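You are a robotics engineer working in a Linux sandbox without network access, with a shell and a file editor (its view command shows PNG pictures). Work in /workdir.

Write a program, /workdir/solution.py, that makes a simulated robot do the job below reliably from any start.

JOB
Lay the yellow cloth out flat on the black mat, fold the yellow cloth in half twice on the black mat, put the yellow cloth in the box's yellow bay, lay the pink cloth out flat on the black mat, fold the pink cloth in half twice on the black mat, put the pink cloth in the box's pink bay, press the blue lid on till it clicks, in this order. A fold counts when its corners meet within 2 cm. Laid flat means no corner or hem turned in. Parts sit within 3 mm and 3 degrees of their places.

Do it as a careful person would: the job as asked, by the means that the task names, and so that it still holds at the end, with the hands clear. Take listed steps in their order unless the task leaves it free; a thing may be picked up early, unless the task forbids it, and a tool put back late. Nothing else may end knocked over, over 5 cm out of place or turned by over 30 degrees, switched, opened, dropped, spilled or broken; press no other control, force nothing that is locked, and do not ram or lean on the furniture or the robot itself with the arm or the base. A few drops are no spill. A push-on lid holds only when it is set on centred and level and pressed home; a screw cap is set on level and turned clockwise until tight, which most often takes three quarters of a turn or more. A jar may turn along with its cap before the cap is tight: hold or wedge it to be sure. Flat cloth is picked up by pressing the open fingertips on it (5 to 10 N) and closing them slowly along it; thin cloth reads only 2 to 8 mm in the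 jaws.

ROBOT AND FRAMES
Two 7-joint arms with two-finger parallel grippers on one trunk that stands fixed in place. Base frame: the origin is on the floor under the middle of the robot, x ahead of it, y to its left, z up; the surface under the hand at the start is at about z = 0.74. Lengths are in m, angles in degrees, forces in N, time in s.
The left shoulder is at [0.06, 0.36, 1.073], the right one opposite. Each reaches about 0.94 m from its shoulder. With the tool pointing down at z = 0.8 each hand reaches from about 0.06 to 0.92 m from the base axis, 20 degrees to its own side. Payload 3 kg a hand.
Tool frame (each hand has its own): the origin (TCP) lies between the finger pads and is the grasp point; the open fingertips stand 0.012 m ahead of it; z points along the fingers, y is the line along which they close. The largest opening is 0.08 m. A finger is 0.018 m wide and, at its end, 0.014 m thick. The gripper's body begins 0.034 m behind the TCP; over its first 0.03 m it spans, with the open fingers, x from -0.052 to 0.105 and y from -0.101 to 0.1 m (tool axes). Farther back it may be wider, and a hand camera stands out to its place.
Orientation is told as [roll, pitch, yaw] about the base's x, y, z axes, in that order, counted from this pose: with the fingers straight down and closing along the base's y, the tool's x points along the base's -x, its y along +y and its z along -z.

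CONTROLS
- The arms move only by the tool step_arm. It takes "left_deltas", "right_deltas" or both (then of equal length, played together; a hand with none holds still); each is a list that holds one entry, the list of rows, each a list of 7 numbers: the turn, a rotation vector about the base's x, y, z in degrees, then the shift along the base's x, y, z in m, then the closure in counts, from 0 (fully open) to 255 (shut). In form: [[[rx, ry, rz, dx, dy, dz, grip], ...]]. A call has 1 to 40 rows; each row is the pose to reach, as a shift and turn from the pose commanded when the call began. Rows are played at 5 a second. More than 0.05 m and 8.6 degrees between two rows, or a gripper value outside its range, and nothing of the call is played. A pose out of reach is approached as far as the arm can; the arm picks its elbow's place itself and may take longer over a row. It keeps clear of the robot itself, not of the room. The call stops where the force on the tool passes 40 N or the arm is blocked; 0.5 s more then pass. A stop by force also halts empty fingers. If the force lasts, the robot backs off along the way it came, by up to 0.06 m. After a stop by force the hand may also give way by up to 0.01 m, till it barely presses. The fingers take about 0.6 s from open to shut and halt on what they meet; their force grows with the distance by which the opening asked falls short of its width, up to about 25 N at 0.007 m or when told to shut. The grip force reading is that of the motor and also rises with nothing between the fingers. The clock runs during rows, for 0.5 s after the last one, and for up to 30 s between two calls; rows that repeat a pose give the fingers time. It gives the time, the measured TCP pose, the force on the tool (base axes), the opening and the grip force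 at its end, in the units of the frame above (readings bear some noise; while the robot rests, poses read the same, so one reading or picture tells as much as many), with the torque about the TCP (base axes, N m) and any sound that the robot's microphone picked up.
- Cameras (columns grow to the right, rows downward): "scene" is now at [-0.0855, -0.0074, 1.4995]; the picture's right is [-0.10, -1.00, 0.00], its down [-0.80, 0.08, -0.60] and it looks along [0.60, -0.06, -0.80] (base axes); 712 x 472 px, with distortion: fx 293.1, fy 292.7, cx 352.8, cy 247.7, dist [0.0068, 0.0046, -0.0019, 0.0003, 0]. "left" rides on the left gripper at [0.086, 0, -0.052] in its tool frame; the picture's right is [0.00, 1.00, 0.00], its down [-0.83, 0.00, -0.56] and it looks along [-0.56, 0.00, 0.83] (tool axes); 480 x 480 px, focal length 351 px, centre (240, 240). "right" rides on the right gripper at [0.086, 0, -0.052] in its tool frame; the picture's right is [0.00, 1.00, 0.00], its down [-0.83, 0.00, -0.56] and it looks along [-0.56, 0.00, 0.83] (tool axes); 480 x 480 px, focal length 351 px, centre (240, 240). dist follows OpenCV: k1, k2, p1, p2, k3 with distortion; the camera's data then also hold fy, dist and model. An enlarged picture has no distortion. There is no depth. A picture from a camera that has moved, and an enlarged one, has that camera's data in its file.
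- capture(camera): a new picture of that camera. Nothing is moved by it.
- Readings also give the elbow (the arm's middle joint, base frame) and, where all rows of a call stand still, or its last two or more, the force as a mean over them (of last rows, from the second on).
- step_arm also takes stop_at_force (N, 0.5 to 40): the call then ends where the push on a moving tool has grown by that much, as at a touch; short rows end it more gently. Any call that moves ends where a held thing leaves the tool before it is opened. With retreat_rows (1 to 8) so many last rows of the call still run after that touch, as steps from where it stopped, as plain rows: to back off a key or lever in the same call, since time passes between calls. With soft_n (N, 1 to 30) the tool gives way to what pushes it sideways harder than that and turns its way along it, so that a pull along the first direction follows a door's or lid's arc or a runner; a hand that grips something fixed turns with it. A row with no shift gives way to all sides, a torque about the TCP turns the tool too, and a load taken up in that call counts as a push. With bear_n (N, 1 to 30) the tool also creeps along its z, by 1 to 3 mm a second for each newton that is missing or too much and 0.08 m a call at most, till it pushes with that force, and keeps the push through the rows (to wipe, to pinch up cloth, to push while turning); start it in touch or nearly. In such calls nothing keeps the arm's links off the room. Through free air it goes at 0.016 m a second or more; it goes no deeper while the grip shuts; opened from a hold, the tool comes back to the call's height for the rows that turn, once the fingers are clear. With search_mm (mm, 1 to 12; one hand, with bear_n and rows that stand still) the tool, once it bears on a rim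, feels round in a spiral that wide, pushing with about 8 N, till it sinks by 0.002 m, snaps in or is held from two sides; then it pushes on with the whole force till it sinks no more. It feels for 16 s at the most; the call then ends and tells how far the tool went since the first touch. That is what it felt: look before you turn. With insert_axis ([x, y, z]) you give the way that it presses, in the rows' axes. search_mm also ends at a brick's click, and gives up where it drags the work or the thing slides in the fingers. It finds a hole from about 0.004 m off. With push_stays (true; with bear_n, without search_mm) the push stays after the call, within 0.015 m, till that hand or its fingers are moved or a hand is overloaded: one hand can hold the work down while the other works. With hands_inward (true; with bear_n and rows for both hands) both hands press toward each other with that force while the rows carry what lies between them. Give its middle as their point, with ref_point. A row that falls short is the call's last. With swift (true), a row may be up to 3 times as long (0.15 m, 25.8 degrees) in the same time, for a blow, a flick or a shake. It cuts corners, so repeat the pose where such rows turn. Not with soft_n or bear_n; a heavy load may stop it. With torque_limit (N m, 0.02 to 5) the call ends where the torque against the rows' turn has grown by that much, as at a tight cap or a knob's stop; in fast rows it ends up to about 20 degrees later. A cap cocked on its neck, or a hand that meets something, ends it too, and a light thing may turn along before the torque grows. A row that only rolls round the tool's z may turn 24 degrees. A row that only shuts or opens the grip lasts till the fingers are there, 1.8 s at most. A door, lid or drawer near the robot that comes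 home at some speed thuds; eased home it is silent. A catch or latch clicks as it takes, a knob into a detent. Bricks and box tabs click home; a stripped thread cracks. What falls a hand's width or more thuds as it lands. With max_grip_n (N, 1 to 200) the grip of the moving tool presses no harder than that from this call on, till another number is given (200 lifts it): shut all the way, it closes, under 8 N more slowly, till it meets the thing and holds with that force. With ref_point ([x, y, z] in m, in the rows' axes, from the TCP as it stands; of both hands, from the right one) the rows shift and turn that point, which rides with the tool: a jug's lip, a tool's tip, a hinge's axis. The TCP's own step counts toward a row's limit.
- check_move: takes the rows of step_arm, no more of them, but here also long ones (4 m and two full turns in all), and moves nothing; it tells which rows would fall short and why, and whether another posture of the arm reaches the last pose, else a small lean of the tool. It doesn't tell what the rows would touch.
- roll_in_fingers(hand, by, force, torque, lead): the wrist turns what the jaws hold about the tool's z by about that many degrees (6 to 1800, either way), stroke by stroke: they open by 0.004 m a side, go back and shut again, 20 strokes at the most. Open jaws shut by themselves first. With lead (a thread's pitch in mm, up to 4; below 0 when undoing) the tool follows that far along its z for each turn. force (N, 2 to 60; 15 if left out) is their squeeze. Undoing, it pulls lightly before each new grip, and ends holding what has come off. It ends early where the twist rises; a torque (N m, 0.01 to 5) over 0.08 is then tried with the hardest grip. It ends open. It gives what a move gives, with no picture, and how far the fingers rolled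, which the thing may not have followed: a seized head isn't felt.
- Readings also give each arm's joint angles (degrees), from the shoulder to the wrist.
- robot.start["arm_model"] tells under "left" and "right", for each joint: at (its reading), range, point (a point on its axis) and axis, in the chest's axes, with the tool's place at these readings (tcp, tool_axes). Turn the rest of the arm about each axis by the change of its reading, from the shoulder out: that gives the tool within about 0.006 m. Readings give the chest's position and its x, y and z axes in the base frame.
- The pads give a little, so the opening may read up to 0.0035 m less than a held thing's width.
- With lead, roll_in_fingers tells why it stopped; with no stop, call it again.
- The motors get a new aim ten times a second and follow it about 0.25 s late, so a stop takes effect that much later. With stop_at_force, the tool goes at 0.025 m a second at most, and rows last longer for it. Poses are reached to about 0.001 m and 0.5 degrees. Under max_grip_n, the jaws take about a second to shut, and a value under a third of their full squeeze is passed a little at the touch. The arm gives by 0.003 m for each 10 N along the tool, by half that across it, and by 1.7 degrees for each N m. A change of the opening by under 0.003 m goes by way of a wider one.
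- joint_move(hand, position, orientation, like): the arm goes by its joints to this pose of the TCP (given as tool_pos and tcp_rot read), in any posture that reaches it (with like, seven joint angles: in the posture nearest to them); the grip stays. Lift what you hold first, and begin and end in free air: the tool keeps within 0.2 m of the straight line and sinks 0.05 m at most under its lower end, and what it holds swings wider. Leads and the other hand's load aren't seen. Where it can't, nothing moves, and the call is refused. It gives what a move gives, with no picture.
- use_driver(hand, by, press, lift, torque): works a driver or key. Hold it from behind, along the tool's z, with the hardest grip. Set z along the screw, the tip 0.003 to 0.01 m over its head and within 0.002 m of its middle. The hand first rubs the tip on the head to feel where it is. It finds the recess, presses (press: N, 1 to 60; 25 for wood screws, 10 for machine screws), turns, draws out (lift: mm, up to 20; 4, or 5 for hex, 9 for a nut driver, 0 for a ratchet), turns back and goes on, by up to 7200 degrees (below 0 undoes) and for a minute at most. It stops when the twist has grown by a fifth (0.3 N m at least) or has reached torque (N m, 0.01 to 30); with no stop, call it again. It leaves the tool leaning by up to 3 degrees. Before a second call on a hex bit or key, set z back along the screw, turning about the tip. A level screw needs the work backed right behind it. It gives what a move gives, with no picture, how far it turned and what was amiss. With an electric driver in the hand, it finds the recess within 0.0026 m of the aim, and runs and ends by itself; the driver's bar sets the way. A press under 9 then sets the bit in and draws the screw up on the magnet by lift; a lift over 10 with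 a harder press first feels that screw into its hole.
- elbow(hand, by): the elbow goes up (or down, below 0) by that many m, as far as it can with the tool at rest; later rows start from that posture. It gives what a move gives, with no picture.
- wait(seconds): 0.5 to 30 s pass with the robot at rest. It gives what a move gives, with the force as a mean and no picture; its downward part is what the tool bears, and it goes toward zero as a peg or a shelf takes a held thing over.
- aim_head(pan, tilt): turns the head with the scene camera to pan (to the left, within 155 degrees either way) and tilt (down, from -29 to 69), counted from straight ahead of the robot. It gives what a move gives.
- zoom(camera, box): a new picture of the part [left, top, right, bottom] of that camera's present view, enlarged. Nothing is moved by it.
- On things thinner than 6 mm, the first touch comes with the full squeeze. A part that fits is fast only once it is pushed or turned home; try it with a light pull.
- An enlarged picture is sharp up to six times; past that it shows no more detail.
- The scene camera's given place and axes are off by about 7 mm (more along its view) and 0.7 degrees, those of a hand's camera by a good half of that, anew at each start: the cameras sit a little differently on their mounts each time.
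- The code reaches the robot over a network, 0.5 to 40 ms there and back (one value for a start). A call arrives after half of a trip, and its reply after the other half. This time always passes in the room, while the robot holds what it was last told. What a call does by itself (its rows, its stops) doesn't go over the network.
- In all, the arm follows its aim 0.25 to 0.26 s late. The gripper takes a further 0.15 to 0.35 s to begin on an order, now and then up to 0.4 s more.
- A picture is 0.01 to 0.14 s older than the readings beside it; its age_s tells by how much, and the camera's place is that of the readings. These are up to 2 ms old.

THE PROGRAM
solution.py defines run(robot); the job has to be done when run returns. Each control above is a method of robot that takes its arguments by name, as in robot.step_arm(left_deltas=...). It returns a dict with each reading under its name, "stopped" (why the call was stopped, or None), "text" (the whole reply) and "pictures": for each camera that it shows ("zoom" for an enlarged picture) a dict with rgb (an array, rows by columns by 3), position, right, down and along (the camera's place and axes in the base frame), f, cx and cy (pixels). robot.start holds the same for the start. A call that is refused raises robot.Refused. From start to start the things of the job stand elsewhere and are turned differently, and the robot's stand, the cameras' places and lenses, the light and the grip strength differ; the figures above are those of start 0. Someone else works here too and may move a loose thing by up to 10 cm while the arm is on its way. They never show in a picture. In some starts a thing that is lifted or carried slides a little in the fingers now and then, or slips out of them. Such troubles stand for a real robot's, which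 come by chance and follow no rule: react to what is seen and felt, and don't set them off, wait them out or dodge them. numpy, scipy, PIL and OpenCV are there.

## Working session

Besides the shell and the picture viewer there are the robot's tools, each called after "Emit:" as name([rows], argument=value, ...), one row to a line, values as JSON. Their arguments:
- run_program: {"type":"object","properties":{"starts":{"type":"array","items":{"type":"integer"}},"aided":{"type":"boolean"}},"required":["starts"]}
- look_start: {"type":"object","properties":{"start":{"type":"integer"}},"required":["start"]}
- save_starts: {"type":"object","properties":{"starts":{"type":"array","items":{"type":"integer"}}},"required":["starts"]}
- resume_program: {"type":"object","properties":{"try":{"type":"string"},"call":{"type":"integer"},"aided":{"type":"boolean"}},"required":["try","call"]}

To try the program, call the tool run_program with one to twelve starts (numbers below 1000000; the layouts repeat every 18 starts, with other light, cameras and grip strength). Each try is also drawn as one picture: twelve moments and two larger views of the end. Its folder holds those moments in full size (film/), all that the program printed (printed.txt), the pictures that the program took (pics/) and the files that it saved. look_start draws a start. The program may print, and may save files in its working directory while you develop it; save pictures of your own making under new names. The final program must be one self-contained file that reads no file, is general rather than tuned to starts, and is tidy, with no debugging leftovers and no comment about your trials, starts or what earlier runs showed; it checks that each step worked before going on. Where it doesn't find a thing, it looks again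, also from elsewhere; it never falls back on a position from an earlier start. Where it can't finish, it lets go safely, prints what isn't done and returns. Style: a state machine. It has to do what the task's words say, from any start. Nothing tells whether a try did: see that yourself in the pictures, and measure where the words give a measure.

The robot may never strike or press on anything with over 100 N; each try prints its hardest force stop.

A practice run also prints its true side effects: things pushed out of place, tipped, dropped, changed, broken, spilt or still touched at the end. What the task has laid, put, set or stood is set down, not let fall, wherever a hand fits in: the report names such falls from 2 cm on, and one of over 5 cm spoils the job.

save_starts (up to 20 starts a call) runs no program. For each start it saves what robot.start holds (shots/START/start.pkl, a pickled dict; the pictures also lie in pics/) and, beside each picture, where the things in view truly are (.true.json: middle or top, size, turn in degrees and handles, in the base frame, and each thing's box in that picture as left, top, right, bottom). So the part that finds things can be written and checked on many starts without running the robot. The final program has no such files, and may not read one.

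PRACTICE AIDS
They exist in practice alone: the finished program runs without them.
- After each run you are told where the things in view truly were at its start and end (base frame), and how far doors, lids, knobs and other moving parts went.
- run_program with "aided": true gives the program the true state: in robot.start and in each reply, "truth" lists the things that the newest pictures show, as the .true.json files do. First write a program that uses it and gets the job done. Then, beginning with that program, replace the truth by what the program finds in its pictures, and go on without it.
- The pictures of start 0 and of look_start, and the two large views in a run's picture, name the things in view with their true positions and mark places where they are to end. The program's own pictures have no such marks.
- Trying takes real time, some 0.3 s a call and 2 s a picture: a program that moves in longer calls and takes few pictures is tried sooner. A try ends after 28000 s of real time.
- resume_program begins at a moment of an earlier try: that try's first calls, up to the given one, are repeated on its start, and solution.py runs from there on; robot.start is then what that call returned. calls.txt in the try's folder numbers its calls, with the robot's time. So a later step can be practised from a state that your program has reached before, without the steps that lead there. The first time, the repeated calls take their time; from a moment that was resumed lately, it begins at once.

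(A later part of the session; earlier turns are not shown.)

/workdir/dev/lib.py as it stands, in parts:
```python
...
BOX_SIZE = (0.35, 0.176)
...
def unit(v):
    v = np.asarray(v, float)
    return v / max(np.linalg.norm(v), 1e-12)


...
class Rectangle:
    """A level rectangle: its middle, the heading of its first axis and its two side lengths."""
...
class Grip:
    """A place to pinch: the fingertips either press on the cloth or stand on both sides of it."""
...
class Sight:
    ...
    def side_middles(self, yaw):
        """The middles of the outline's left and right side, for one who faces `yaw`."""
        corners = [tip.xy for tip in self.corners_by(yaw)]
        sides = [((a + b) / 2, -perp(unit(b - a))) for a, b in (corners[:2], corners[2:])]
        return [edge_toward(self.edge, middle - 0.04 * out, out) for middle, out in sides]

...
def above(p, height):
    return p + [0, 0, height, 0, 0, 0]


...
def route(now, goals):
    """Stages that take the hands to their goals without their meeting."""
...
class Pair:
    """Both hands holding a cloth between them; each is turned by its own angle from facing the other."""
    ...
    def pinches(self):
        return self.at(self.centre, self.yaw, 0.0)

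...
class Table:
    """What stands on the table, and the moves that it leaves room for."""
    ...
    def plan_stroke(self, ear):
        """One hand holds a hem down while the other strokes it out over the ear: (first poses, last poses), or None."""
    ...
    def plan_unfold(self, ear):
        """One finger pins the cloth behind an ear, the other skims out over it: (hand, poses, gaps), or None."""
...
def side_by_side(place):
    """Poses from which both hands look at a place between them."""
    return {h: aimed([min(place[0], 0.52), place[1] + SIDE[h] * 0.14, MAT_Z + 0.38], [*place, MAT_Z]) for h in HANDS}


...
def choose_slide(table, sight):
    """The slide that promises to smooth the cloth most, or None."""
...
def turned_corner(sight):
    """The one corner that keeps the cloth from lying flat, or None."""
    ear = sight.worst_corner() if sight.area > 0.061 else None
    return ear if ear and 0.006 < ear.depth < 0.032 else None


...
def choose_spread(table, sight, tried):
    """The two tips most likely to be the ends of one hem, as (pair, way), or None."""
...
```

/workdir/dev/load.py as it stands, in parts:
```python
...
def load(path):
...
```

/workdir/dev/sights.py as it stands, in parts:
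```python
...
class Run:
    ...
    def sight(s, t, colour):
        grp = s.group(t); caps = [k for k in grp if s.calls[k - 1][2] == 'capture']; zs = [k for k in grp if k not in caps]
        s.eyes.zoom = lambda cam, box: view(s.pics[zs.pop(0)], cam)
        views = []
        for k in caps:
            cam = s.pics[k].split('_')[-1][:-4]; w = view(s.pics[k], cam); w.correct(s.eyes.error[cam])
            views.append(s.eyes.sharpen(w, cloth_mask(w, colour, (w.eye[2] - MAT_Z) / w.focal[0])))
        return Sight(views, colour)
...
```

View /workdir/dev/m.png

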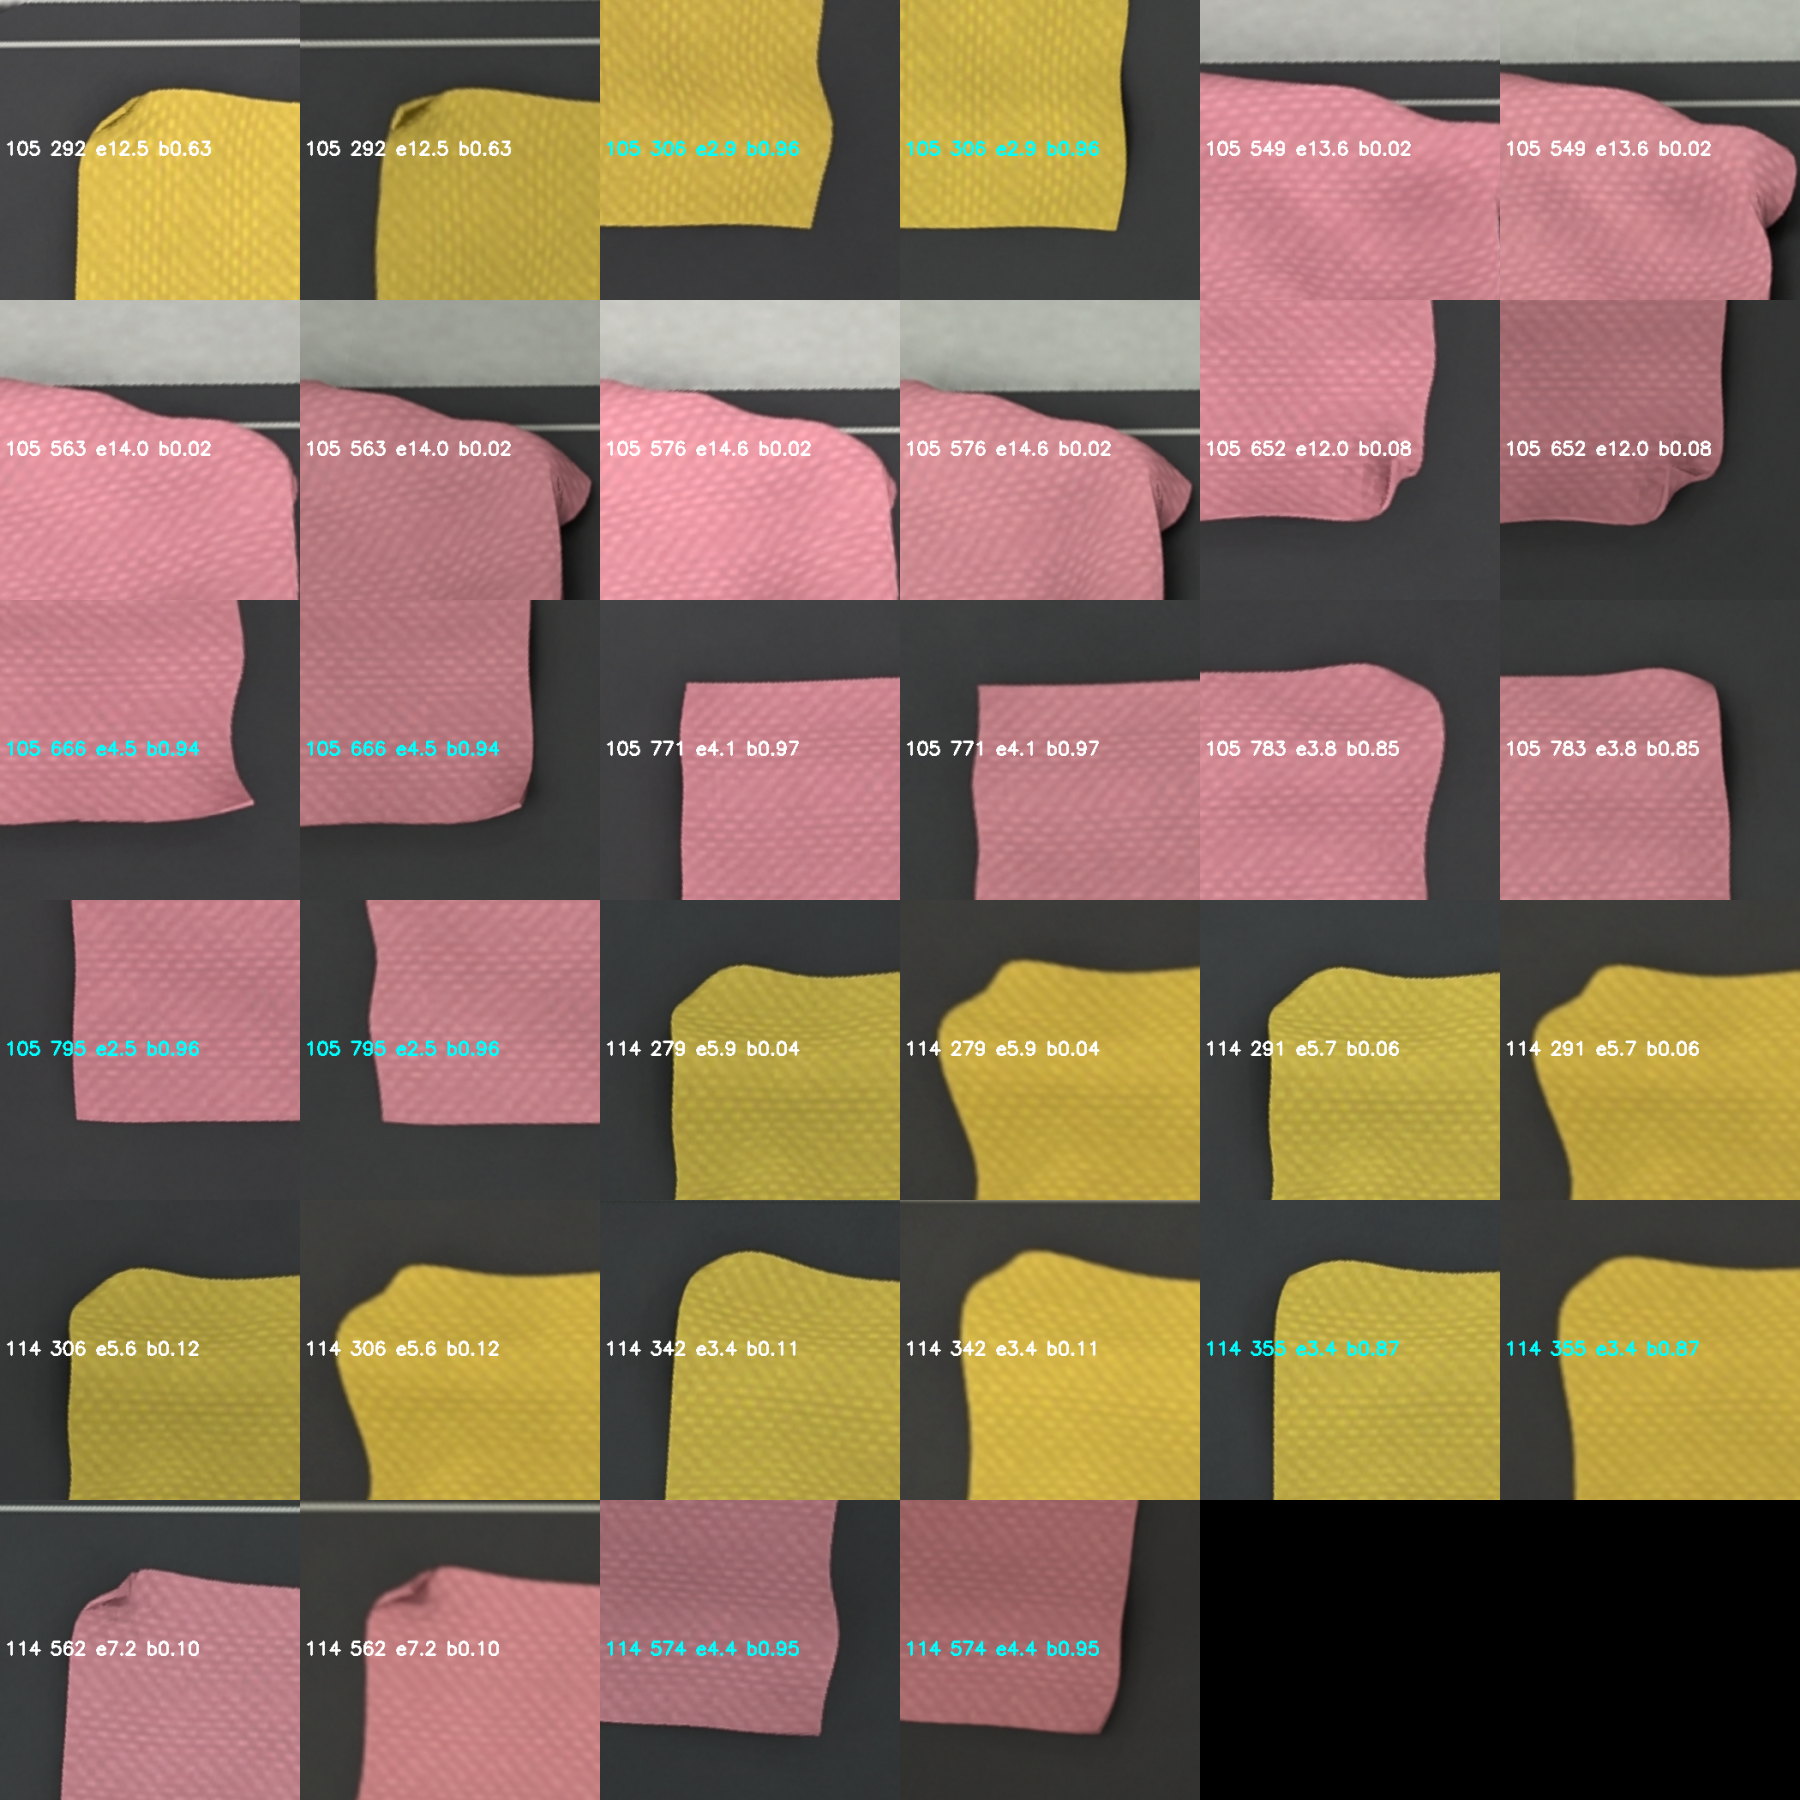

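Emit:
run_program(starts=[117,106,119,107])

```text
start 117: the program ran to its end; ended at 2482 s after 2414 calls; force stops 5, the hardest at 40 N; side effects: none; picture: runs/143_start117/film.png
truly, at the start (base frame, m): yellow cloth middle [0.608, 0.352, 0.761]; black mat top [0.645, 0.07, 0.742], turned -90.0 degrees; box's yellow bay top [0.567, -0.205, 0.744], turned -90.0 degrees; pink cloth middle [0.8, 0.376, 0.757]; box's pink bay top [0.742, -0.205, 0.744], turned -90.0 degrees; blue lid middle [0.655, -0.443, 0.757], turned -80.0 degrees; grey wipe box middle [0.655, -0.205, 0.76], turned -90.0 degrees
truly, at the end (base frame, m): yellow cloth middle [0.558, -0.205, 0.75]; black mat top [0.645, 0.07, 0.742], turned -90.0 degrees; box's yellow bay top [0.566, -0.207, 0.744], turned -90.0 degrees; pink cloth middle [0.742, -0.206, 0.75]; box's pink bay top [0.741, -0.207, 0.744], turned -90.0 degrees; blue lid middle [0.654, -0.207, 0.791], turned -90.0 degrees; thumb nut middle [0.525, -0.66, 0.746], turned -90.0 degrees; ring nut middle [0.59, -0.625, 0.744], turned -90.0 degrees; ring nut middle [0.59, -0.672, 0.744], turned -90.0 degrees; yellow knob middle [0.665, -0.615, 0.749], turned -160.0 degrees; thumb nut middle [0.525, -0.72, 0.746], turned -90.0 degrees; ring nut middle [0.59, -0.719, 0.744], turned -90.0 degrees; blue knob middle [0.665, -0.667, 0.749], turned -110.0 degrees; folded work t-shirt middle [0.675, 0.728, 0.769], turned -89.0 degrees
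oth is not flat yet, it covers 570 cm2
 1670.5 s  the yellow cloth is not flat yet, it covers 638 cm2
 1684.4 s  the yellow cloth is laid out, 255 by 258 mm
 1710.7 s  after the first fold it is 262 by 124 mm
 1727.3 s  trouble in fold_again: only 2.5 mm in the jaws, so the strip's lower layer was not taken along
 1730.6 s  after the first fold it is 262 by 125 mm
 1752.5 s  after the second fold it is 133 by 128 mm
 1755.2 s  on the mat its corners lie within 13 mm
 1770.4 s  on the mat its corners lie within 13 mm
 1796.5 s  in the bay its corners lie within 30 mm
 1807.8 s  in the bay its corners lie within 12 mm
 1813.5 s  the pink cloth is not flat yet, it covers 135 cm2
 1839.0 s  the pink cloth is not flat yet, it covers 183 cm2
 1864.3 s  the pink cloth is not flat yet, it covers 254 cm2
 1893.7 s  the pink cloth is not flat yet, it covers 259 cm2
 1922.9 s  the pink cloth is not flat yet, it covers 267 cm2
 1951.6 s  the pink cloth is not flat yet, it covers 289 cm2
 1983.5 s  the pink cloth is not flat yet, it covers 293 cm2
 2009.8 s  the pink cloth is not flat yet, it covers 221 cm2
 2039.5 s  the pink cloth is not flat yet, it covers 441 cm2
 2060.8 s  trouble in flatten: a pinch came up empty
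 2065.4 s  the pink cloth is not flat yet, it covers 437 cm2
 2095.0 s  the pink cloth is not flat yet, it covers 432 cm2
 2117.6 s  trouble in flatten: a pinch came up empty
 2123.2 s  the pink cloth is not flat yet, it covers 415 cm2
 2153.6 s  the pink cloth is not flat yet, it covers 405 cm2
 2179.4 s  the pink cloth is not flat yet, it covers 357 cm2
 2207.4 s  the pink cloth is not flat yet, it covers 545 cm2
 2220.8 s  the pink cloth is not flat yet, it covers 649 cm2
 2234.0 s  the pink cloth is not flat yet, it covers 654 cm2
 2246.9 s  the pink cloth is not flat yet, it covers 654 cm2
 2259.5 s  the pink cloth is not flat yet, it covers 650 cm2
 2282.6 s  the pink cloth is not flat yet, it covers 596 cm2
 2294.7 s  the pink cloth is not flat yet, it covers 602 cm2
 2319.7 s  the pink cloth is not flat yet, it covers 596 cm2
 2333.3 s  the pink cloth is laid out, 260 by 259 mm
 2358.6 s  after the first fold it is 261 by 125 mm
 2382.5 s  after the second fold it is 129 by 129 mm
 2385.0 s  on the mat its corners lie within 5 mm
 2410.0 s  in the bay its corners lie within 22 mm
 2420.8 s  in the bay its corners lie within 12 mm
 2438.5 s  trouble in close_box: the lid slipped from the hand
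Done: both cloths are folded and boxed, the lid is on.

start 106: the program ran to its end; ended at 594 s after 610 calls; force stops 1, the hardest at 40 N; side effects: none; picture: runs/143_start106/film.png
truly, at the start (base frame, m): yellow cloth middle [0.393, 0.409, 0.758]; black mat top [0.495, 0.12, 0.742], turned -90.0 degrees; box's yellow bay top [0.417, -0.155, 0.744], turned -90.0 degrees; pink cloth middle [0.681, 0.445, 0.758]; box's pink bay top [0.592, -0.155, 0.744], turned -90.0 degrees; blue lid middle [0.545, -0.381, 0.757], turned 100.0 degrees; grey wipe box middle [0.505, -0.155, 0.76], turned -90.0 degrees
truly, at the end (base frame, m): yellow cloth middle [0.424, -0.157, 0.75]; black mat top [0.495, 0.12, 0.742], turned -90.0 degrees; box's yellow bay top [0.419, -0.157, 0.744], turned -90.0 degrees; pink cloth middle [0.593, -0.149, 0.749]; box's pink bay top [0.594, -0.156, 0.744], turned -90.0 degrees; blue lid middle [0.506, -0.156, 0.791], turned 90.0 degrees; yellow knob middle [0.515, -0.565, 0.749], turned -160.0 degrees; ring nut middle [0.44, -0.575, 0.744], turned -90.0 degrees; blue knob middle [0.515, -0.617, 0.749], turned -110.0 degrees; ring nut middle [0.44, -0.622, 0.744], turned -90.0 degrees; thumb nut middle [0.375, -0.61, 0.746], turned -90.0 degrees; ring nut middle [0.44, -0.669, 0.744], turned -90.0 degrees; red knob middle [0.515, -0.669, 0.749], turned -50.0 degrees; thumb nut middle [0.375, -0.67, 0.746], turned -90.0 degrees; dimmer board middle [0.615, -0.645, 0.764], turned -86.0 degrees; ring nut middle [0.44, -0.716, 0.744], turned -90.0 degrees
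   16.7 s  the yellow cloth is not flat yet, it covers 168 cm2
   41.2 s  the yellow cloth is not flat yet, it covers 302 cm2
   70.5 s  the yellow cloth is not flat yet, it covers 526 cm2
   86.2 s  the yellow cloth is laid out, 260 by 257 mm
   91.8 s  trouble in fold_once: a pose was out of reach
   95.0 s  the yellow cloth is laid out, 260 by 257 mm
   99.2 s  trouble in fold_once: a pose was out of reach
  102.3 s  the yellow cloth is laid out, 259 by 258 mm
  106.8 s  trouble in fold_once: a pose was out of reach
  109.9 s  the yellow cloth is laid out, 260 by 257 mm
  114.3 s  trouble in fold_once: a pose was out of reach
  117.5 s  the yellow cloth is laid out, 260 by 257 mm
  144.1 s  after the first fold it is 261 by 127 mm
  161.1 s  trouble in fold_again: only 3.4 mm in the jaws, so the strip's lower layer was not taken along
  167.5 s  after the first fold it is 258 by 127 mm
  186.1 s  trouble in fold_again: only 3.4 mm in the jaws, so the strip's lower layer was not taken along
  194.7 s  after the first fold it is 259 by 127 mm
  211.3 s  trouble in fold_again: only 3.3 mm in the jaws, so the strip's lower layer was not taken along
  219.0 s  after the first fold it is 259 by 128 mm
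  242.1 s  after the second fold it is 128 by 130 mm
  244.9 s  on the mat its corners lie within 8 mm
  270.0 s  in the bay its corners lie within 16 mm
  281.8 s  in the bay its corners lie within 15 mm
  295.3 s  in the bay its corners lie within 17 mm
  308.3 s  in the bay its corners lie within 17 mm
  314.8 s  the pink cloth is not flat yet, it covers 128 cm2
  341.9 s  the pink cloth is not flat yet, it covers 259 cm2
  370.4 s  the pink cloth is not flat yet, it covers 381 cm2
  411.4 s  the pink cloth is not flat yet, it covers 531 cm2
  425.2 s  the pink cloth is not flat yet, it covers 566 cm2
  438.1 s  the pink cloth is not flat yet, it covers 631 cm2
  451.8 s  the pink cloth is not flat yet, it covers 636 cm2
  466.8 s  the pink cloth is laid out, 258 by 259 mm
  492.0 s  after the first fold it is 261 by 128 mm
  512.9 s  after the second fold it is 127 by 130 mm
  515.5 s  on the mat its corners lie within 2 mm
  541.0 s  in the bay its corners lie within 23 mm
  552.6 s  in the bay its corners lie within 6 mm
Done: both cloths are folded and boxed, the lid is on.

start 119: the program ran to its end; ended at 1222 s after 1177 calls; force stops 1, the hardest at 40 N; side effects: none; picture: runs/143_start119/film.png
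truly, at the start (base frame, m): yellow cloth middle [0.527, 0.451, 0.759]; black mat top [0.645, 0.12, 0.742], turned -90.0 degrees; box's yellow bay top [0.567, -0.155, 0.744], turned -90.0 degrees; pink cloth middle [0.719, 0.448, 0.756]; box's pink bay top [0.742, -0.155, 0.744], turned -90.0 degrees; blue lid middle [0.665, -0.369, 0.757], turned -84.0 degrees; grey wipe box middle [0.655, -0.155, 0.76], turned -90.0 degrees
truly, at the end (base frame, m): yellow cloth middle [0.569, -0.157, 0.749]; black mat top [0.645, 0.12, 0.742], turned -90.0 degrees; box's yellow bay top [0.569, -0.156, 0.744], turned -90.0 degrees; pink cloth middle [0.742, -0.153, 0.749]; box's pink bay top [0.744, -0.157, 0.744], turned -90.0 degrees; blue lid middle [0.656, -0.156, 0.791], turned -90.0 degrees; thumb nut middle [0.525, -0.61, 0.746], turned -90.0 degrees; ring nut middle [0.59, -0.575, 0.744], turned -90.0 degrees; ring nut middle [0.59, -0.622, 0.744], turned -90.0 degrees; thumb nut middle [0.525, -0.67, 0.746], turned -90.0 degrees; yellow knob middle [0.665, -0.565, 0.749], turned -160.0 degrees; ring nut middle [0.59, -0.669, 0.744], turned -90.0 degrees; blue knob middle [0.665, -0.617, 0.749], turned -110.0 degrees; ring nut middle [0.59, -0.716, 0.744], turned -90.0 degrees; red knob middle [0.665, -0.669, 0.749], turned -50.0 degrees
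irst fold it is 261 by 129 mm
  518.0 s  trouble in fold_again: only 3.5 mm in the jaws, so the strip's lower layer was not taken along
  526.2 s  after the first fold it is 264 by 128 mm
  548.9 s  trouble in fold_again: only 3.4 mm in the jaws, so the strip's lower layer was not taken along
  557.9 s  after the first fold it is 268 by 126 mm
  575.5 s  trouble in fold_again: only 3.1 mm in the jaws, so the strip's lower layer was not taken along
  583.7 s  after the first fold it is 270 by 126 mm
  583.7 s  the yellow cloth is not flat yet, it covers 318 cm2
  600.1 s  trouble in flatten: the cloth slipped from a hand
  615.0 s  the yellow cloth is not flat yet, it covers 173 cm2
  643.0 s  the yellow cloth is not flat yet, it covers 112 cm2
  668.6 s  the yellow cloth is not flat yet, it covers 285 cm2
  698.1 s  the yellow cloth is not flat yet, it covers 481 cm2
  713.3 s  the yellow cloth is not flat yet, it covers 528 cm2
  727.0 s  the yellow cloth is not flat yet, it covers 571 cm2
  752.2 s  the yellow cloth is not flat yet, it covers 588 cm2
  766.1 s  the yellow cloth is laid out, 258 by 257 mm
  791.5 s  after the first fold it is 261 by 125 mm
  815.8 s  after the second fold it is 131 by 130 mm
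  818.7 s  on the mat its corners lie within 16 mm
  833.0 s  on the mat its corners lie within 13 mm
  861.7 s  in the bay its corners lie within 23 mm
  872.8 s  in the bay its corners lie within 9 mm
  878.7 s  the pink cloth is not flat yet, it covers 144 cm2
  906.4 s  the pink cloth is not flat yet, it covers 278 cm2
  936.5 s  the pink cloth is not flat yet, it covers 291 cm2
  965.8 s  the pink cloth is not flat yet, it covers 573 cm2
  979.8 s  the pink cloth is not flat yet, it covers 604 cm2
  992.5 s  the pink cloth is not flat yet, it covers 639 cm2
 1007.8 s  the pink cloth is not flat yet, it covers 642 cm2
 1020.0 s  the pink cloth is not flat yet, it covers 653 cm2
 1044.8 s  the pink cloth is not flat yet, it covers 568 cm2
 1059.1 s  the pink cloth is laid out, 259 by 258 mm
 1085.7 s  after the first fold it is 263 by 126 mm
 1106.5 s  after the second fold it is 129 by 131 mm
 1109.2 s  on the mat its corners lie within 10 mm
 1121.5 s  on the mat its corners lie within 11 mm
 1149.5 s  in the bay its corners lie within 18 mm
 1160.1 s  in the bay its corners lie within 14 mm
 1170.8 s  in the bay its corners lie within 12 mm
 1181.2 s  in the bay its corners lie within 11 mm
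Done: both cloths are folded and boxed, the lid is on.

start 107: the program ran to its end; ended at 1217 s after 1235 calls; force stops 5, the hardest at 40 N; side effects: none; picture: runs/143_start107/film.png
truly, at the start (base frame, m): yellow cloth middle [0.294, 0.404, 0.766]; black mat top [0.445, 0.07, 0.742], turned -90.0 degrees; box's yellow bay top [0.367, -0.205, 0.744], turned -90.0 degrees; pink cloth middle [0.564, 0.376, 0.755]; box's pink bay top [0.542, -0.205, 0.744], turned -90.0 degrees; blue lid middle [0.504, -0.416, 0.757], turned -95.0 degrees; grey wipe box middle [0.455, -0.205, 0.76], turned -90.0 degrees; folded work t-shirt middle [0.475, 0.728, 0.769], turned -89.0 degrees; folded work t-shirt middle [0.471, 0.718, 0.749], turned -91.0 degrees
truly, at the end (base frame, m): yellow cloth middle [0.367, -0.199, 0.751]; black mat top [0.445, 0.07, 0.742], turned -90.0 degrees; box's yellow bay top [0.367, -0.205, 0.744], turned -90.0 degrees; pink cloth middle [0.379, 0.052, 0.746]; box's pink bay top [0.542, -0.205, 0.744], turned -90.0 degrees; blue lid middle [0.504, -0.416, 0.757], turned -95.0 degrees; grey wipe box middle [0.455, -0.205, 0.76], turned -90.0 degrees
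 1120.2 s  trouble in flatten: a pose was out of reach
 1122.4 s  trouble in flatten: a pose was out of reach
 1124.7 s  trouble in flatten: a pose was out of reach
 1126.9 s  trouble in flatten: a pose was out of reach
 1129.1 s  trouble in flatten: a pose was out of reach
 1131.3 s  trouble in flatten: a pose was out of reach
 1133.5 s  trouble in flatten: a pose was out of reach
 1135.7 s  trouble in flatten: a pose was out of reach
 1138.0 s  trouble in flatten: a pose was out of reach
 1140.2 s  trouble in flatten: a pose was out of reach
 1142.4 s  trouble in flatten: a pose was out of reach
 1144.6 s  trouble in flatten: a pose was out of reach
 1146.9 s  trouble in flatten: a pose was out of reach
 1149.1 s  trouble in flatten: a pose was out of reach
 1151.3 s  trouble in flatten: a pose was out of reach
 1153.5 s  trouble in flatten: a pose was out of reach
 1155.7 s  trouble in flatten: a pose was out of reach
 1157.9 s  trouble in flatten: a pose was out of reach
 1160.2 s  trouble in flatten: a pose was out of reach
 1162.4 s  trouble in flatten: a pose was out of reach
 1164.6 s  trouble in flatten: a pose was out of reach
 1166.8 s  trouble in flatten: a pose was out of reach
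 1169.0 s  trouble in flatten: a pose was out of reach
 1171.2 s  trouble in flatten: a pose was out of reach
 1173.5 s  trouble in flatten: a pose was out of reach
 1175.7 s  trouble in flatten: a pose was out of reach
 1177.9 s  trouble in flatten: a pose was out of reach
 1180.1 s  trouble in flatten: a pose was out of reach
 1182.3 s  trouble in flatten: a pose was out of reach
 1184.6 s  trouble in flatten: a pose was out of reach
 1186.8 s  trouble in flatten: a pose was out of reach
 1189.0 s  trouble in flatten: a pose was out of reach
 1191.2 s  trouble in flatten: a pose was out of reach
 1193.4 s  trouble in flatten: a pose was out of reach
 1195.6 s  trouble in flatten: a pose was out of reach
 1197.9 s  trouble in flatten: a pose was out of reach
 1200.1 s  trouble in flatten: a pose was out of reach
 1202.3 s  trouble in flatten: a pose was out of reach
 1204.5 s  trouble in flatten: a pose was out of reach
 1206.7 s  trouble in flatten: a pose was out of reach
 1209.0 s  trouble in flatten: a pose was out of reach
 1211.2 s  trouble in flatten: a pose was out of reach
 1213.4 s  trouble in flatten: a pose was out of reach
 1215.6 s  trouble in flatten: a pose was out of reach
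Not done: folding the pink cloth and putting it in its bay; pressing the lid on
```

```bash
cd /workdir/dev; cat > lg.sh <<'E'
#!/bin/bash
for d in "$@"; do echo "== $d"; sed -E 's/^ *([0-9]+)\.[0-9] s  /\1:/; s/the (.)[a-z]+ cloth is not flat yet, it covers ([0-9]+) cm2/\1\2/; s/the .* cloth is laid out.*/FLAT/; s/after the first fold it is ([0-9]+) by ([0-9]+) mm/F1 \1x\2/; s/after the second fold it is ([0-9]+) by ([0-9]+) mm/F2 \1x\2/; s/ its corners lie within//; s/trouble in/!/; s/in the jaws.*//; s/a pose was out of reach/OOR/' $d/printed.txt | cut -c1-160 | tr '\n' ' '; echo; done
E
chmod +x lg.sh; ./lg.sh ../runs/143_start1{07,17,19}; cat ../runs/143_start107/calls.txt | tail -8; ls ../runs/143_start107/film
```

```text
== ../runs/143_start107
16:y129 37:! flatten: OOR 61:y167 87:y240 120:y266 167:y463 196:y544 213:y642 228:y645 243:y645 268:y592 286:y592 310:y581 327:y633 341:y642 354:FLAT 385:F1 261x129 409:F2 133x130 412:on the mat 31 mm 425:on the mat 31 mm 435:on the mat 24 mm 444:on the mat 16 mm 454:on the mat 14 mm 480:in the bay 25 mm 492:in the bay 16 mm 505:in the bay 18 mm 517:in the bay 18 mm 524:p157 552:p234 580:p290 610:p631 624:p611 638:p603 655:p639 670:p634 695:p530 712:p507 738:p589 753:p605 767:p622 773:! flatten: OOR 778:p622 795:p589 821:p534 837:p629 852:p629 867:p628 895:p563 909:p532 945:p523 951:! flatten: OOR 956:p521 964:! flatten: OOR 970:p522 986:p530 1019:p533 1031:! flatten: OOR 1033:! flatten: OOR 1035:! flatten: OOR 1038:! flatten: OOR 1040:! flatten: OOR 1042:! flatten: OOR 1044:! flatten: OOR 1046:! flatten: OOR 1049:! flatten: OOR 1051:! flatten: OOR 1053:! flatten: OOR 1055:! flatten: OOR 1058:! flatten: OOR 1060:! flatten: OOR 1062:! flatten: OOR 1064:! flatten: OOR 1066:! flatten: OOR 1069:! flatten: OOR 1071:! flatten: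 OOR 1073:! flatten: OOR 1075:! flatten: OOR 1078:! flatten: OOR 1080:! flatten: OOR 1082:! flatten: OOR 1084:! flatten: OOR 1086:! flatten: OOR 1089:! flatten: OOR 1091:! flatten: OOR 1093:! flatten: OOR 1095:! flatten: OOR 1098:! flatten: OOR 1100:! flatten: OOR 1102:! flatten: OOR 1104:! flatten: OOR 1106:! flatten: OOR 1109:! flatten: OOR 1111:! flatten: OOR 1113:! flatten: OOR 1115:! flatten: OOR 1118:! flatten: OOR 1120:! flatten: OOR 1122:! flatten: OOR 1124:! flatten: OOR 1126:! flatten: OOR 1129:! flatten: OOR 1131:! flatten: OOR 1133:! flatten: OOR 1135:! flatten: OOR 1138:! flatten: OOR 1140:! flatten: OOR 1142:! flatten: OOR 1144:! flatten: OOR 1146:! flatten: OOR 1149:! flatten: OOR 1151:! flatten: OOR 1153:! flatten: OOR 1155:! flatten: OOR 1157:! flatten: OOR 1160:! flatten: OOR 1162:! flatten: OOR 1164:! flatten: OOR 1166:! flatten: OOR 1169:! flatten: OOR 1171:! flatten: OOR 1173:! flatten: OOR 1175:! flatten: OOR 1177:! flatten: OOR 1180:! flatten: OOR 1182:! flatten: OOR 1184:! flatten: OOR 1186:! flatten: OOR 1189:! flatten: OOR 1191:! flatten: OOR 1193:! flatten: OOR 1195:! flatten: OOR 1197:! flatten: OOR 1200:! flatten: OOR 1202:! flatten: OOR 1204:! flatten: OOR 1206:! flatten: OOR 1209:! flatten: OOR 1211:! flatten: OOR 1213:! flatten: OOR 1215:! flatten: OOR Not done: folding the pink cloth and putting it in its bay; pressing the lid on 
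== ../runs/143_start117
17:y160 47:y101 74:y145 100:y148 126:y272 164:y330 200:y410 239:y303 269:y598 284:FLAT 309:F1 259x129 325:! fold_again: only 3.4 mm  328:F1 261x129 344:! fold_again: only 3.0 mm  348:F1 264x128 363:! fold_again: only 3.4 mm  366:F1 261x128 382:! fold_again: only 3.3 mm  385:F1 262x129 401:! fold_again: only 2.8 mm  404:F1 262x129 404:y326 437:y345 477:y337 516:y407 553:y472 567:y538 580:y541 603:y532 616:y623 629:y625 645:y625 658:FLAT 683:F1 257x129 698:! fold_again: only 3.1 mm  701:F1 260x128 718:! fold_again: only 3.2 mm  721:F1 261x128 737:! fold_again: only 3.0 mm  741:F1 261x129 756:! fold_again: only 3.0 mm  760:F1 262x129 777:! fold_again: only 2.9 mm  780:F1 260x128 780:y321 808:y331 845:y241 874:y407 901:y571 917:y647 931:y642 945:y640 958:y637 987:y577 1001:y581 1027:y596 1040:y651 1055:FLAT 1081:F1 260x127 1097:! fold_again: only 3.1 mm  1100:F1 260x125 1116:! fold_again: only 3.2 mm  1119:F1 262x125 1135:! fold_again: only 2.6 mm  1138:F1 261x125 1154:! fold_again: only 2.6 mm  1158:F1 266x124 1174:! fold_again: only 2.7 mm  1177:F1 267x125 1177:y319 1206:y375 1233:y597 1246:FLAT 1271:F1 259x126 1287:! fold_again: only 3.2 mm  1290:F1 260x124 1307:! fold_again: only 3.0 mm  1311:F1 263x125 1327:! fold_again: only 3.6 mm  1330:F1 273x126 1330:y323 1357:y314 1383:y338 1410:y517 1423:FLAT 1448:F1 259x125 1464:! fold_again: only 2.7 mm  1468:F1 265x120 1485:! fold_again: only 2.6 mm  1488:F1 264x122 1503:! fold_again: only 2.6 mm  1507:F1 264x122 1522:! fold_again: only 2.5 mm  1525:F1 264x123 1541:! fold_again: only 2.9 mm  1544:F1 266x122 1544:y311 1571:y384 1597:y373 1626:y340 1656:y570 1670:y638 1684:FLAT 1710:F1 262x124 1727:! fold_again: only 2.5 mm  1730:F1 262x125 1752:F2 133x128 1755:on the mat 13 mm 1770:on the mat 13 mm 1796:in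 the bay 30 mm 1807:in the bay 12 mm 1813:p135 1839:p183 1864:p254 1893:p259 1922:p267 1951:p289 1983:p293 2009:p221 2039:p441 2060:! flatten: a pinch came up empty 2065:p437 2095:p432 2117:! flatten: a pinch came up empty 2123:p415 2153:p405 2179:p357 2207:p545 2220:p649 2234:p654 2246:p654 2259:p650 2282:p596 2294:p602 2319:p596 2333:FLAT 2358:F1 261x125 2382:F2 129x129 2385:on the mat 5 mm 2410:in the bay 22 mm 2420:in the bay 12 mm 2438:! close_box: the lid slipped from the hand Done: both cloths are folded and boxed, the lid is on. 
== ../runs/143_start119
17:y145 56:y269 86:y280 129:y541 143:y563 156:y564 183:y515 196:y573 211:y581 236:y500 253:y583 264:y584 291:y548 303:y629 317:y629 331:y642 344:y647 358:y635 373:y633 397:y582 411:y587 435:y569 447:y621 460:y648 472:FLAT 502:F1 261x129 518:! fold_again: only 3.5 mm  526:F1 264x128 548:! fold_again: only 3.4 mm  557:F1 268x126 575:! fold_again: only 3.1 mm  583:F1 270x126 583:y318 600:! flatten: the cloth slipped from a hand 615:y173 643:y112 668:y285 698:y481 713:y528 727:y571 752:y588 766:FLAT 791:F1 261x125 815:F2 131x130 818:on the mat 16 mm 833:on the mat 13 mm 861:in the bay 23 mm 872:in the bay 9 mm 878:p144 906:p278 936:p291 965:p573 979:p604 992:p639 1007:p642 1020:p653 1044:p568 1059:FLAT 1085:F1 263x126 1106:F2 129x131 1109:on the mat 10 mm 1121:on the mat 11 mm 1149:in the bay 18 mm 1160:in the bay 14 mm 1170:in the bay 12 mm 1181:in the bay 11 mm Done: both cloths are folded and boxed, the lid is on. 
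1228 1211.9 s step_arm
1229 1212.7 s step_arm
1230 1213.4 s step_arm
1231 1214.1 s step_arm
1232 1214.9 s step_arm
1233 1215.6 s step_arm
1234 1216.4 s step_arm
1235 1217.1 s step_arm
00_0s.png
01_35s.png
02_70s.png
03_121s.png
04_197s.png
05_305s.png
06_425s.png
07_578s.png
08_715s.png
09_882s.png
10_1030s.png
11_1217s.png
```

View /workdir/runs/143_start107/film.png

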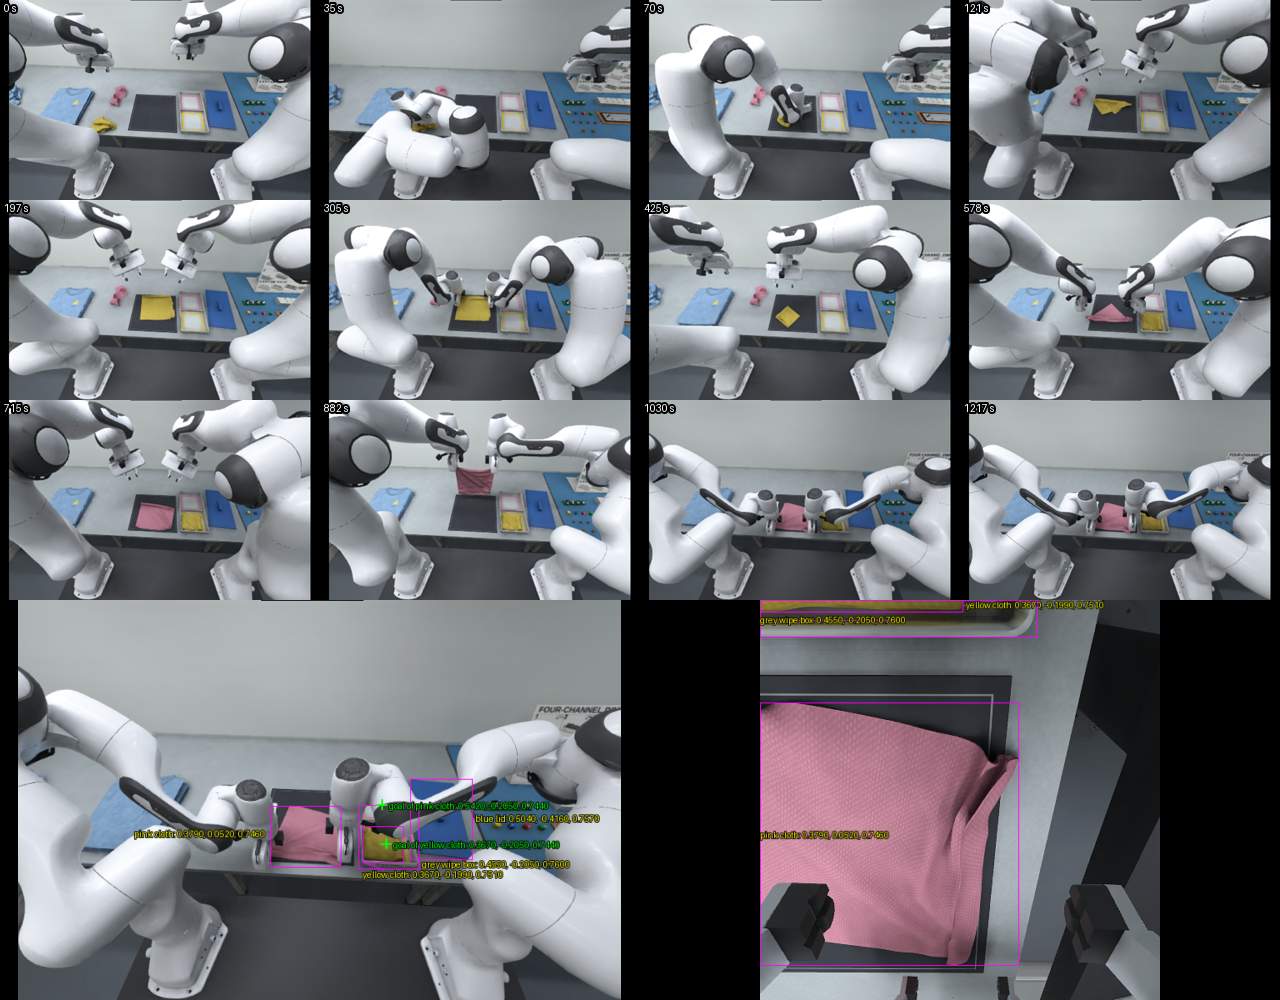

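```bash
cd /workdir/dev; cat > t18.py <<'E'
from sights import *
np.set_printoptions(suppress=True, precision=3, linewidth=200)
r = Run('../runs/143_start107'); table = Table(r.mat, Rectangle((0.455, -0.205), 0, BOX_SIZE)); ims = []
for t in (767, 945, 956, 1019):
    t = [a for a, b in r.lines if int(a) == t][0]
    s = r.sight(t, 'pink'); sl = choose_slide(table, s); sp = choose_spread(table, s, []); ear = turned_corner(s)
    print(t, 'centre', s.centre)
    if sl: print('  slide', {h: p.round(3).tolist() for h, p in sl[0].items()})
    if sp: print('  spread', {h: p.round(3).tolist() for h, p in sp[0].pinches().items()}, sp[1])
    if ear:
        k = table.plan_stroke(ear); u = table.plan_unfold(ear)
        print('  stroke', k and {h: p.round(3).tolist() for h, p in k[0].items()}, 'unfold', u and (u[0], u[1][0].round(3).tolist()))
E
python3 t18.py; python3 - <<'E'
import pickle,glob
s=pickle.load(open(sorted(glob.glob('/workdir/shots/*/start.pkl'))[0],'rb'))
for h in ('left','right'):
    m=s['arm_model'][h]; print(h, m.keys() if isinstance(m,dict) else None)
    for j in m['joints']: print(j)
    print(m['tcp'], m['tool_axes'])
E
grep -h 'out of reach' ../runs/1[0-4]*/printed.txt ../runs/0[6-9]*/printed.txt | grep -v trouble | sed -E 's/.*(left|right)[^.]*out of reach/&/' | cut -c170-520 | sort | uniq -c | sort -rn | head -12; grep -n "def lever" -A6 x*.py | head -12
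```

```text
calib mat [0.446 0.071 0.005 0.312] rms 0.33 [100, 99, 100, 100, 100] [3.8, -6.0, -3.5, 1.1, 2.6, 10.5, -2.1, -0.2, -1.3, 9.9, -0.1, -3.8, 4.3, 2.7, 0.3, -4.7, -1.7, -9.4]
767.2 centre [0.408 0.062]
  slide {'left': [0.518, 0.171, 0.756, -8.0, 0.0, -94.003], 'right': [0.503, -0.056, 0.756, 8.0, 0.0, 85.997]}
  spread {'left': [0.511, 0.176, 0.754, 0.0, 0.0, -94.003], 'right': [0.493, -0.062, 0.754, 0.0, 0.0, 85.997]} 1.0
  stroke {'right': [0.295, -0.01, 0.754, 0.0, 0.0, 90.158], 'left': [0.295, 0.165, 0.754, 0.0, 0.0, -89.842]} unfold ('right', [0.322, -0.02, 0.755, -2.456, 0.0, -46.956])
945.3 centre [0.412 0.044]
  slide {'left': [0.334, 0.157, 0.758, -15.0, 0.0, -12.591], 'right': [0.526, 0.114, 0.758, 15.0, 0.0, 167.409]}
  spread {'left': [0.332, 0.15, 0.754, 0.0, 0.0, 7.409], 'right': [0.531, 0.105, 0.754, 0.0, 0.0, 167.409]} 1.0
956.6 centre [0.412 0.045]
  slide {'left': [0.343, 0.164, 0.754, 0.0, 0.0, -95.932], 'right': [0.321, -0.05, 0.754, 0.0, 0.0, 84.068]}
  spread {'left': [0.332, 0.15, 0.754, 0.0, 0.0, 7.365], 'right': [0.531, 0.105, 0.754, 0.0, 0.0, 167.365]} 1.0
1019.5 centre [0.411 0.049]
  slide {'left': [0.347, 0.176, 0.754, 0.0, 0.0, -92.859], 'right': [0.336, -0.052, 0.754, 0.0, 0.0, 87.141]}
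  spread {'left': [0.352, 0.178, 0.754, 0.0, 0.0, -92.859], 'right': [0.331, -0.056, 0.754, 0.0, 0.0, 87.141]} -1.0
left dict_keys(['at', 'range', 'point', 'axis', 'slides', 'tcp', 'tool_axes'])
     22 
      2 .28, 1.33] {'swift': True}  left hand out of reach, approached as far as the arm can: row 1 (row 1: joint 5, 6 at its end (1 is at the shoulder); short by 0.033 m and 14.0 degrees)
      2 , approached as far as the arm can: row 1 (row 1: the arm is stretched; short by 0.006 m and 0.0 degrees)
      1 reach, approached as far as the arm can: row 12 (row 12: the arm would meet the other arm; short by 0.043 m and 0.0 degrees)
      1 reach, approached as far as the arm can: row 11 (row 11: the arm would meet the other arm; short by 0.043 m and 0.0 degrees) right hand out of reach, approached as far as the arm can: row 11 (row 11: the arm would meet the other arm; short by 0.033 m and 0.0 degrees)
      1 out of reach, approached as far as the arm can: row 5 (row 5: the arm would meet the other arm; short by 0.017 m and 7.0 degrees)
      1 out of reach, approached as far as the arm can: row 4 (row 4: the arm would meet the other arm; short by 0.024 m and 12.0 degrees)
      1 out of reach, approached as far as the arm can: row 4 (row 4: the arm would meet the other arm; short by 0.009 m and 4.0 degrees)
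      1 hed as far as the arm can: row 2 (row 2: the arm would meet the other arm; short by 0.018 m and 0.0 degrees)
      1 hed as far as the arm can: row 1 (row 1: the arm would meet the other arm; short by 0.013 m and 0.0 degrees)
      1 hed as far as the arm can: row 1 (row 1: the arm would meet the other arm; short by 0.012 m and 0.0 degrees)
      1 h, approached as far as the arm can: row 1 (row 1: the arm is stretched; short by 0.006 m and 0.0 degrees)
xg.py:14:def lever(w, h):
xg.py-15-    arms = w.arms; y = tool_axes(arms.aim[h])[:, 1]; f = arms.force(h); m = np.array(arms.reply[h + "_moment"])
xg.py-16-    z = tool_axes(arms.aim[h])[:, 2]; x = tool_axes(arms.aim[h])[:, 0]
xg.py-17-    return float(-(m @ x + 0.012 * (f @ y)) / max(-f @ z, 1))
xg.py-18-def rolled(p, degrees):
xg.py-19-    y = tool_axes(p)[:2, 1]
xg.py-20-    return leaned(p, unit(y), degrees)
--
xh.py:43:def lever(w, h):
xh.py-44-    y = tool_axes(w.arms.aim[h])[:2, 1]
xh.py-45-    return -float(np.array(w.arms.reply[h + "_moment"])[:2] @ perp(y)) / max(w.arms.force(h)[2], 1)
xh.py-46-def watch(w, centre, az=50, d=0.26, elev=28):Traceback (most recent call last):
  File "<stdin>", line 5, in <module>
KeyError: 'joints'
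```

```bash
cd /workdir/dev; cat > t19.py <<'E'
from sights import *
np.set_printoptions(suppress=True, precision=3, linewidth=200)
r = Run('../runs/143_start106'); s = r.sight(86.2, 'yellow')
left, right = s.side_middles(0); across = unit(left - right)
pair = Pair({"left": Grip(left - across * 0.012), "right": Grip(right + across * 0.012)}); print(s.centre, pair.pinches())
print(route(side_by_side(s.centre), {h: above(p, 0.075) for h, p in pair.pinches().items()}))
r = Run('../runs/143_start107'); table = Table(r.mat, Rectangle((0.455, -0.205), 0, BOX_SIZE))
E
python3 t19.py; awk '$2>84 && $2<122 && $4!="zoom"' ../runs/143_start106/calls.txt | tr '\n' ';'; echo; awk '$2>15 && $2<62 && $4!="zoom"' ../runs/143_start107/calls.txt | tr '\n' ';'; echo;  awk '$2>980 && $2<1040 && $4!="zoom"' ../runs/143_start107/calls.txt | tr '\n' ';'; echo; grep -c joint_move ../runs/14[23]*/calls.txt; rm -f m.png; python3 key.py 'first fold' 8 240 ../runs/143_start117
```

```text
calib mat [0.495 0.119 0.007 0.31 ] rms 0.25 [100, 91, 100, 100, 100] [-0.5, -5.1, 1.8, 9.4, -11.5, -2.9, 1.8, -0.9, 2.8, 2.4, 5.7, -10.3, -3.1, -0.3, -5.0, -0.7, 2.9, -10.1]
[0.485 0.119] {'left': array([  0.487,   0.234,   0.754,   0.   ,   0.   , -90.595]), 'right': array([ 0.484,  0.003,  0.754,  0.   ,  0.   , 89.405])}
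[{'left': array([  0.487,   0.234,   0.829,   0.   ,   0.   , -90.595]), 'right': array([ 0.484,  0.003,  0.829,  0.   ,  0.   , 89.405])}]
calib mat [0.446 0.071 0.005 0.312] rms 0.33 [100, 99, 100, 100, 100] [3.8, -6.0, -3.5, 1.1, 2.6, 10.5, -2.1, -0.2, -1.3, 9.9, -0.1, -3.8, 4.3, 2.7, 0.3, -4.7, -1.7, -9.4]
84 86.2 s step_arm;85 86.2 s capture;86 86.2 s capture;95 89.2 s step_arm;96 91.8 s step_arm;97 92.5 s step_arm;98 93.3 s step_arm;99 95.0 s step_arm;100 95.0 s capture;101 95.0 s capture;110 97.8 s step_arm;111 99.2 s step_arm;112 99.9 s step_arm;113 100.6 s step_arm;114 102.3 s step_arm;115 102.4 s capture;116 102.4 s capture;125 104.9 s step_arm;126 106.8 s step_arm;127 107.5 s step_arm;128 108.2 s step_arm;129 109.9 s step_arm;130 109.9 s capture;131 110.0 s capture;140 112.5 s step_arm;141 114.3 s step_arm;142 115.0 s step_arm;143 115.8 s step_arm;144 117.5 s step_arm;145 117.5 s capture;146 117.5 s capture;155 120.4 s step_arm;
18 15.2 s step_arm;19 15.2 s capture;22 16.9 s step_arm;23 16.9 s capture;26 19.7 s step_arm;27 24.0 s step_arm;28 28.9 s step_arm;29 30.0 s step_arm;30 33.0 s step_arm;31 34.6 s step_arm;32 35.6 s step_arm;33 36.4 s step_arm;34 37.1 s step_arm;35 38.5 s step_arm;36 39.3 s step_arm;37 41.2 s step_arm;38 44.5 s step_arm;39 47.2 s step_arm;40 48.4 s step_arm;41 49.5 s step_arm;42 51.8 s step_arm;43 55.4 s joint_move;44 57.6 s step_arm;45 57.7 s capture;46 59.2 s step_arm;47 59.3 s capture;48 61.4 s step_arm;49 61.5 s capture;50 61.5 s capture;
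937 982.1 s step_arm;938 983.3 s step_arm;939 986.0 s step_arm;940 986.1 s capture;941 986.1 s capture;950 989.2 s step_arm;951 991.5 s step_arm;952 992.8 s step_arm;953 993.9 s step_arm;954 997.9 s step_arm;955 999.0 s step_arm;956 999.8 s step_arm;957 1001.1 s step_arm;958 1002.2 s step_arm;959 1003.4 s step_arm;960 1007.5 s step_arm;961 1008.6 s step_arm;962 1011.3 s step_arm;963 1012.4 s step_arm;964 1014.9 s step_arm;965 1016.0 s step_arm;966 1017.2 s step_arm;967 1019.5 s step_arm;968 1019.6 s capture;969 1019.6 s capture;978 1022.5 s step_arm;979 1025.4 s step_arm;980 1026.5 s step_arm;981 1027.6 s step_arm;982 1029.2 s step_arm;983 1030.1 s step_arm;984 1031.4 s step_arm;985 1032.1 s step_arm;986 1032.8 s step_arm;987 1033.6 s step_arm;988 1034.3 s step_arm;989 1035.1 s step_arm;990 1035.8 s step_arm;991 1036.5 s step_arm;992 1037.3 s step_arm;993 1038.0 s step_arm;994 1038.8 s step_arm;995 1039.5 s step_arm;
../runs/142_start105/calls.txt:0
../runs/142_start114/calls.txt:0
../runs/143_start106/calls.txt:3
../runs/143_start107/calls.txt:1
../runs/143_start117/calls.txt:0
../runs/143_start119/calls.txt:3
```

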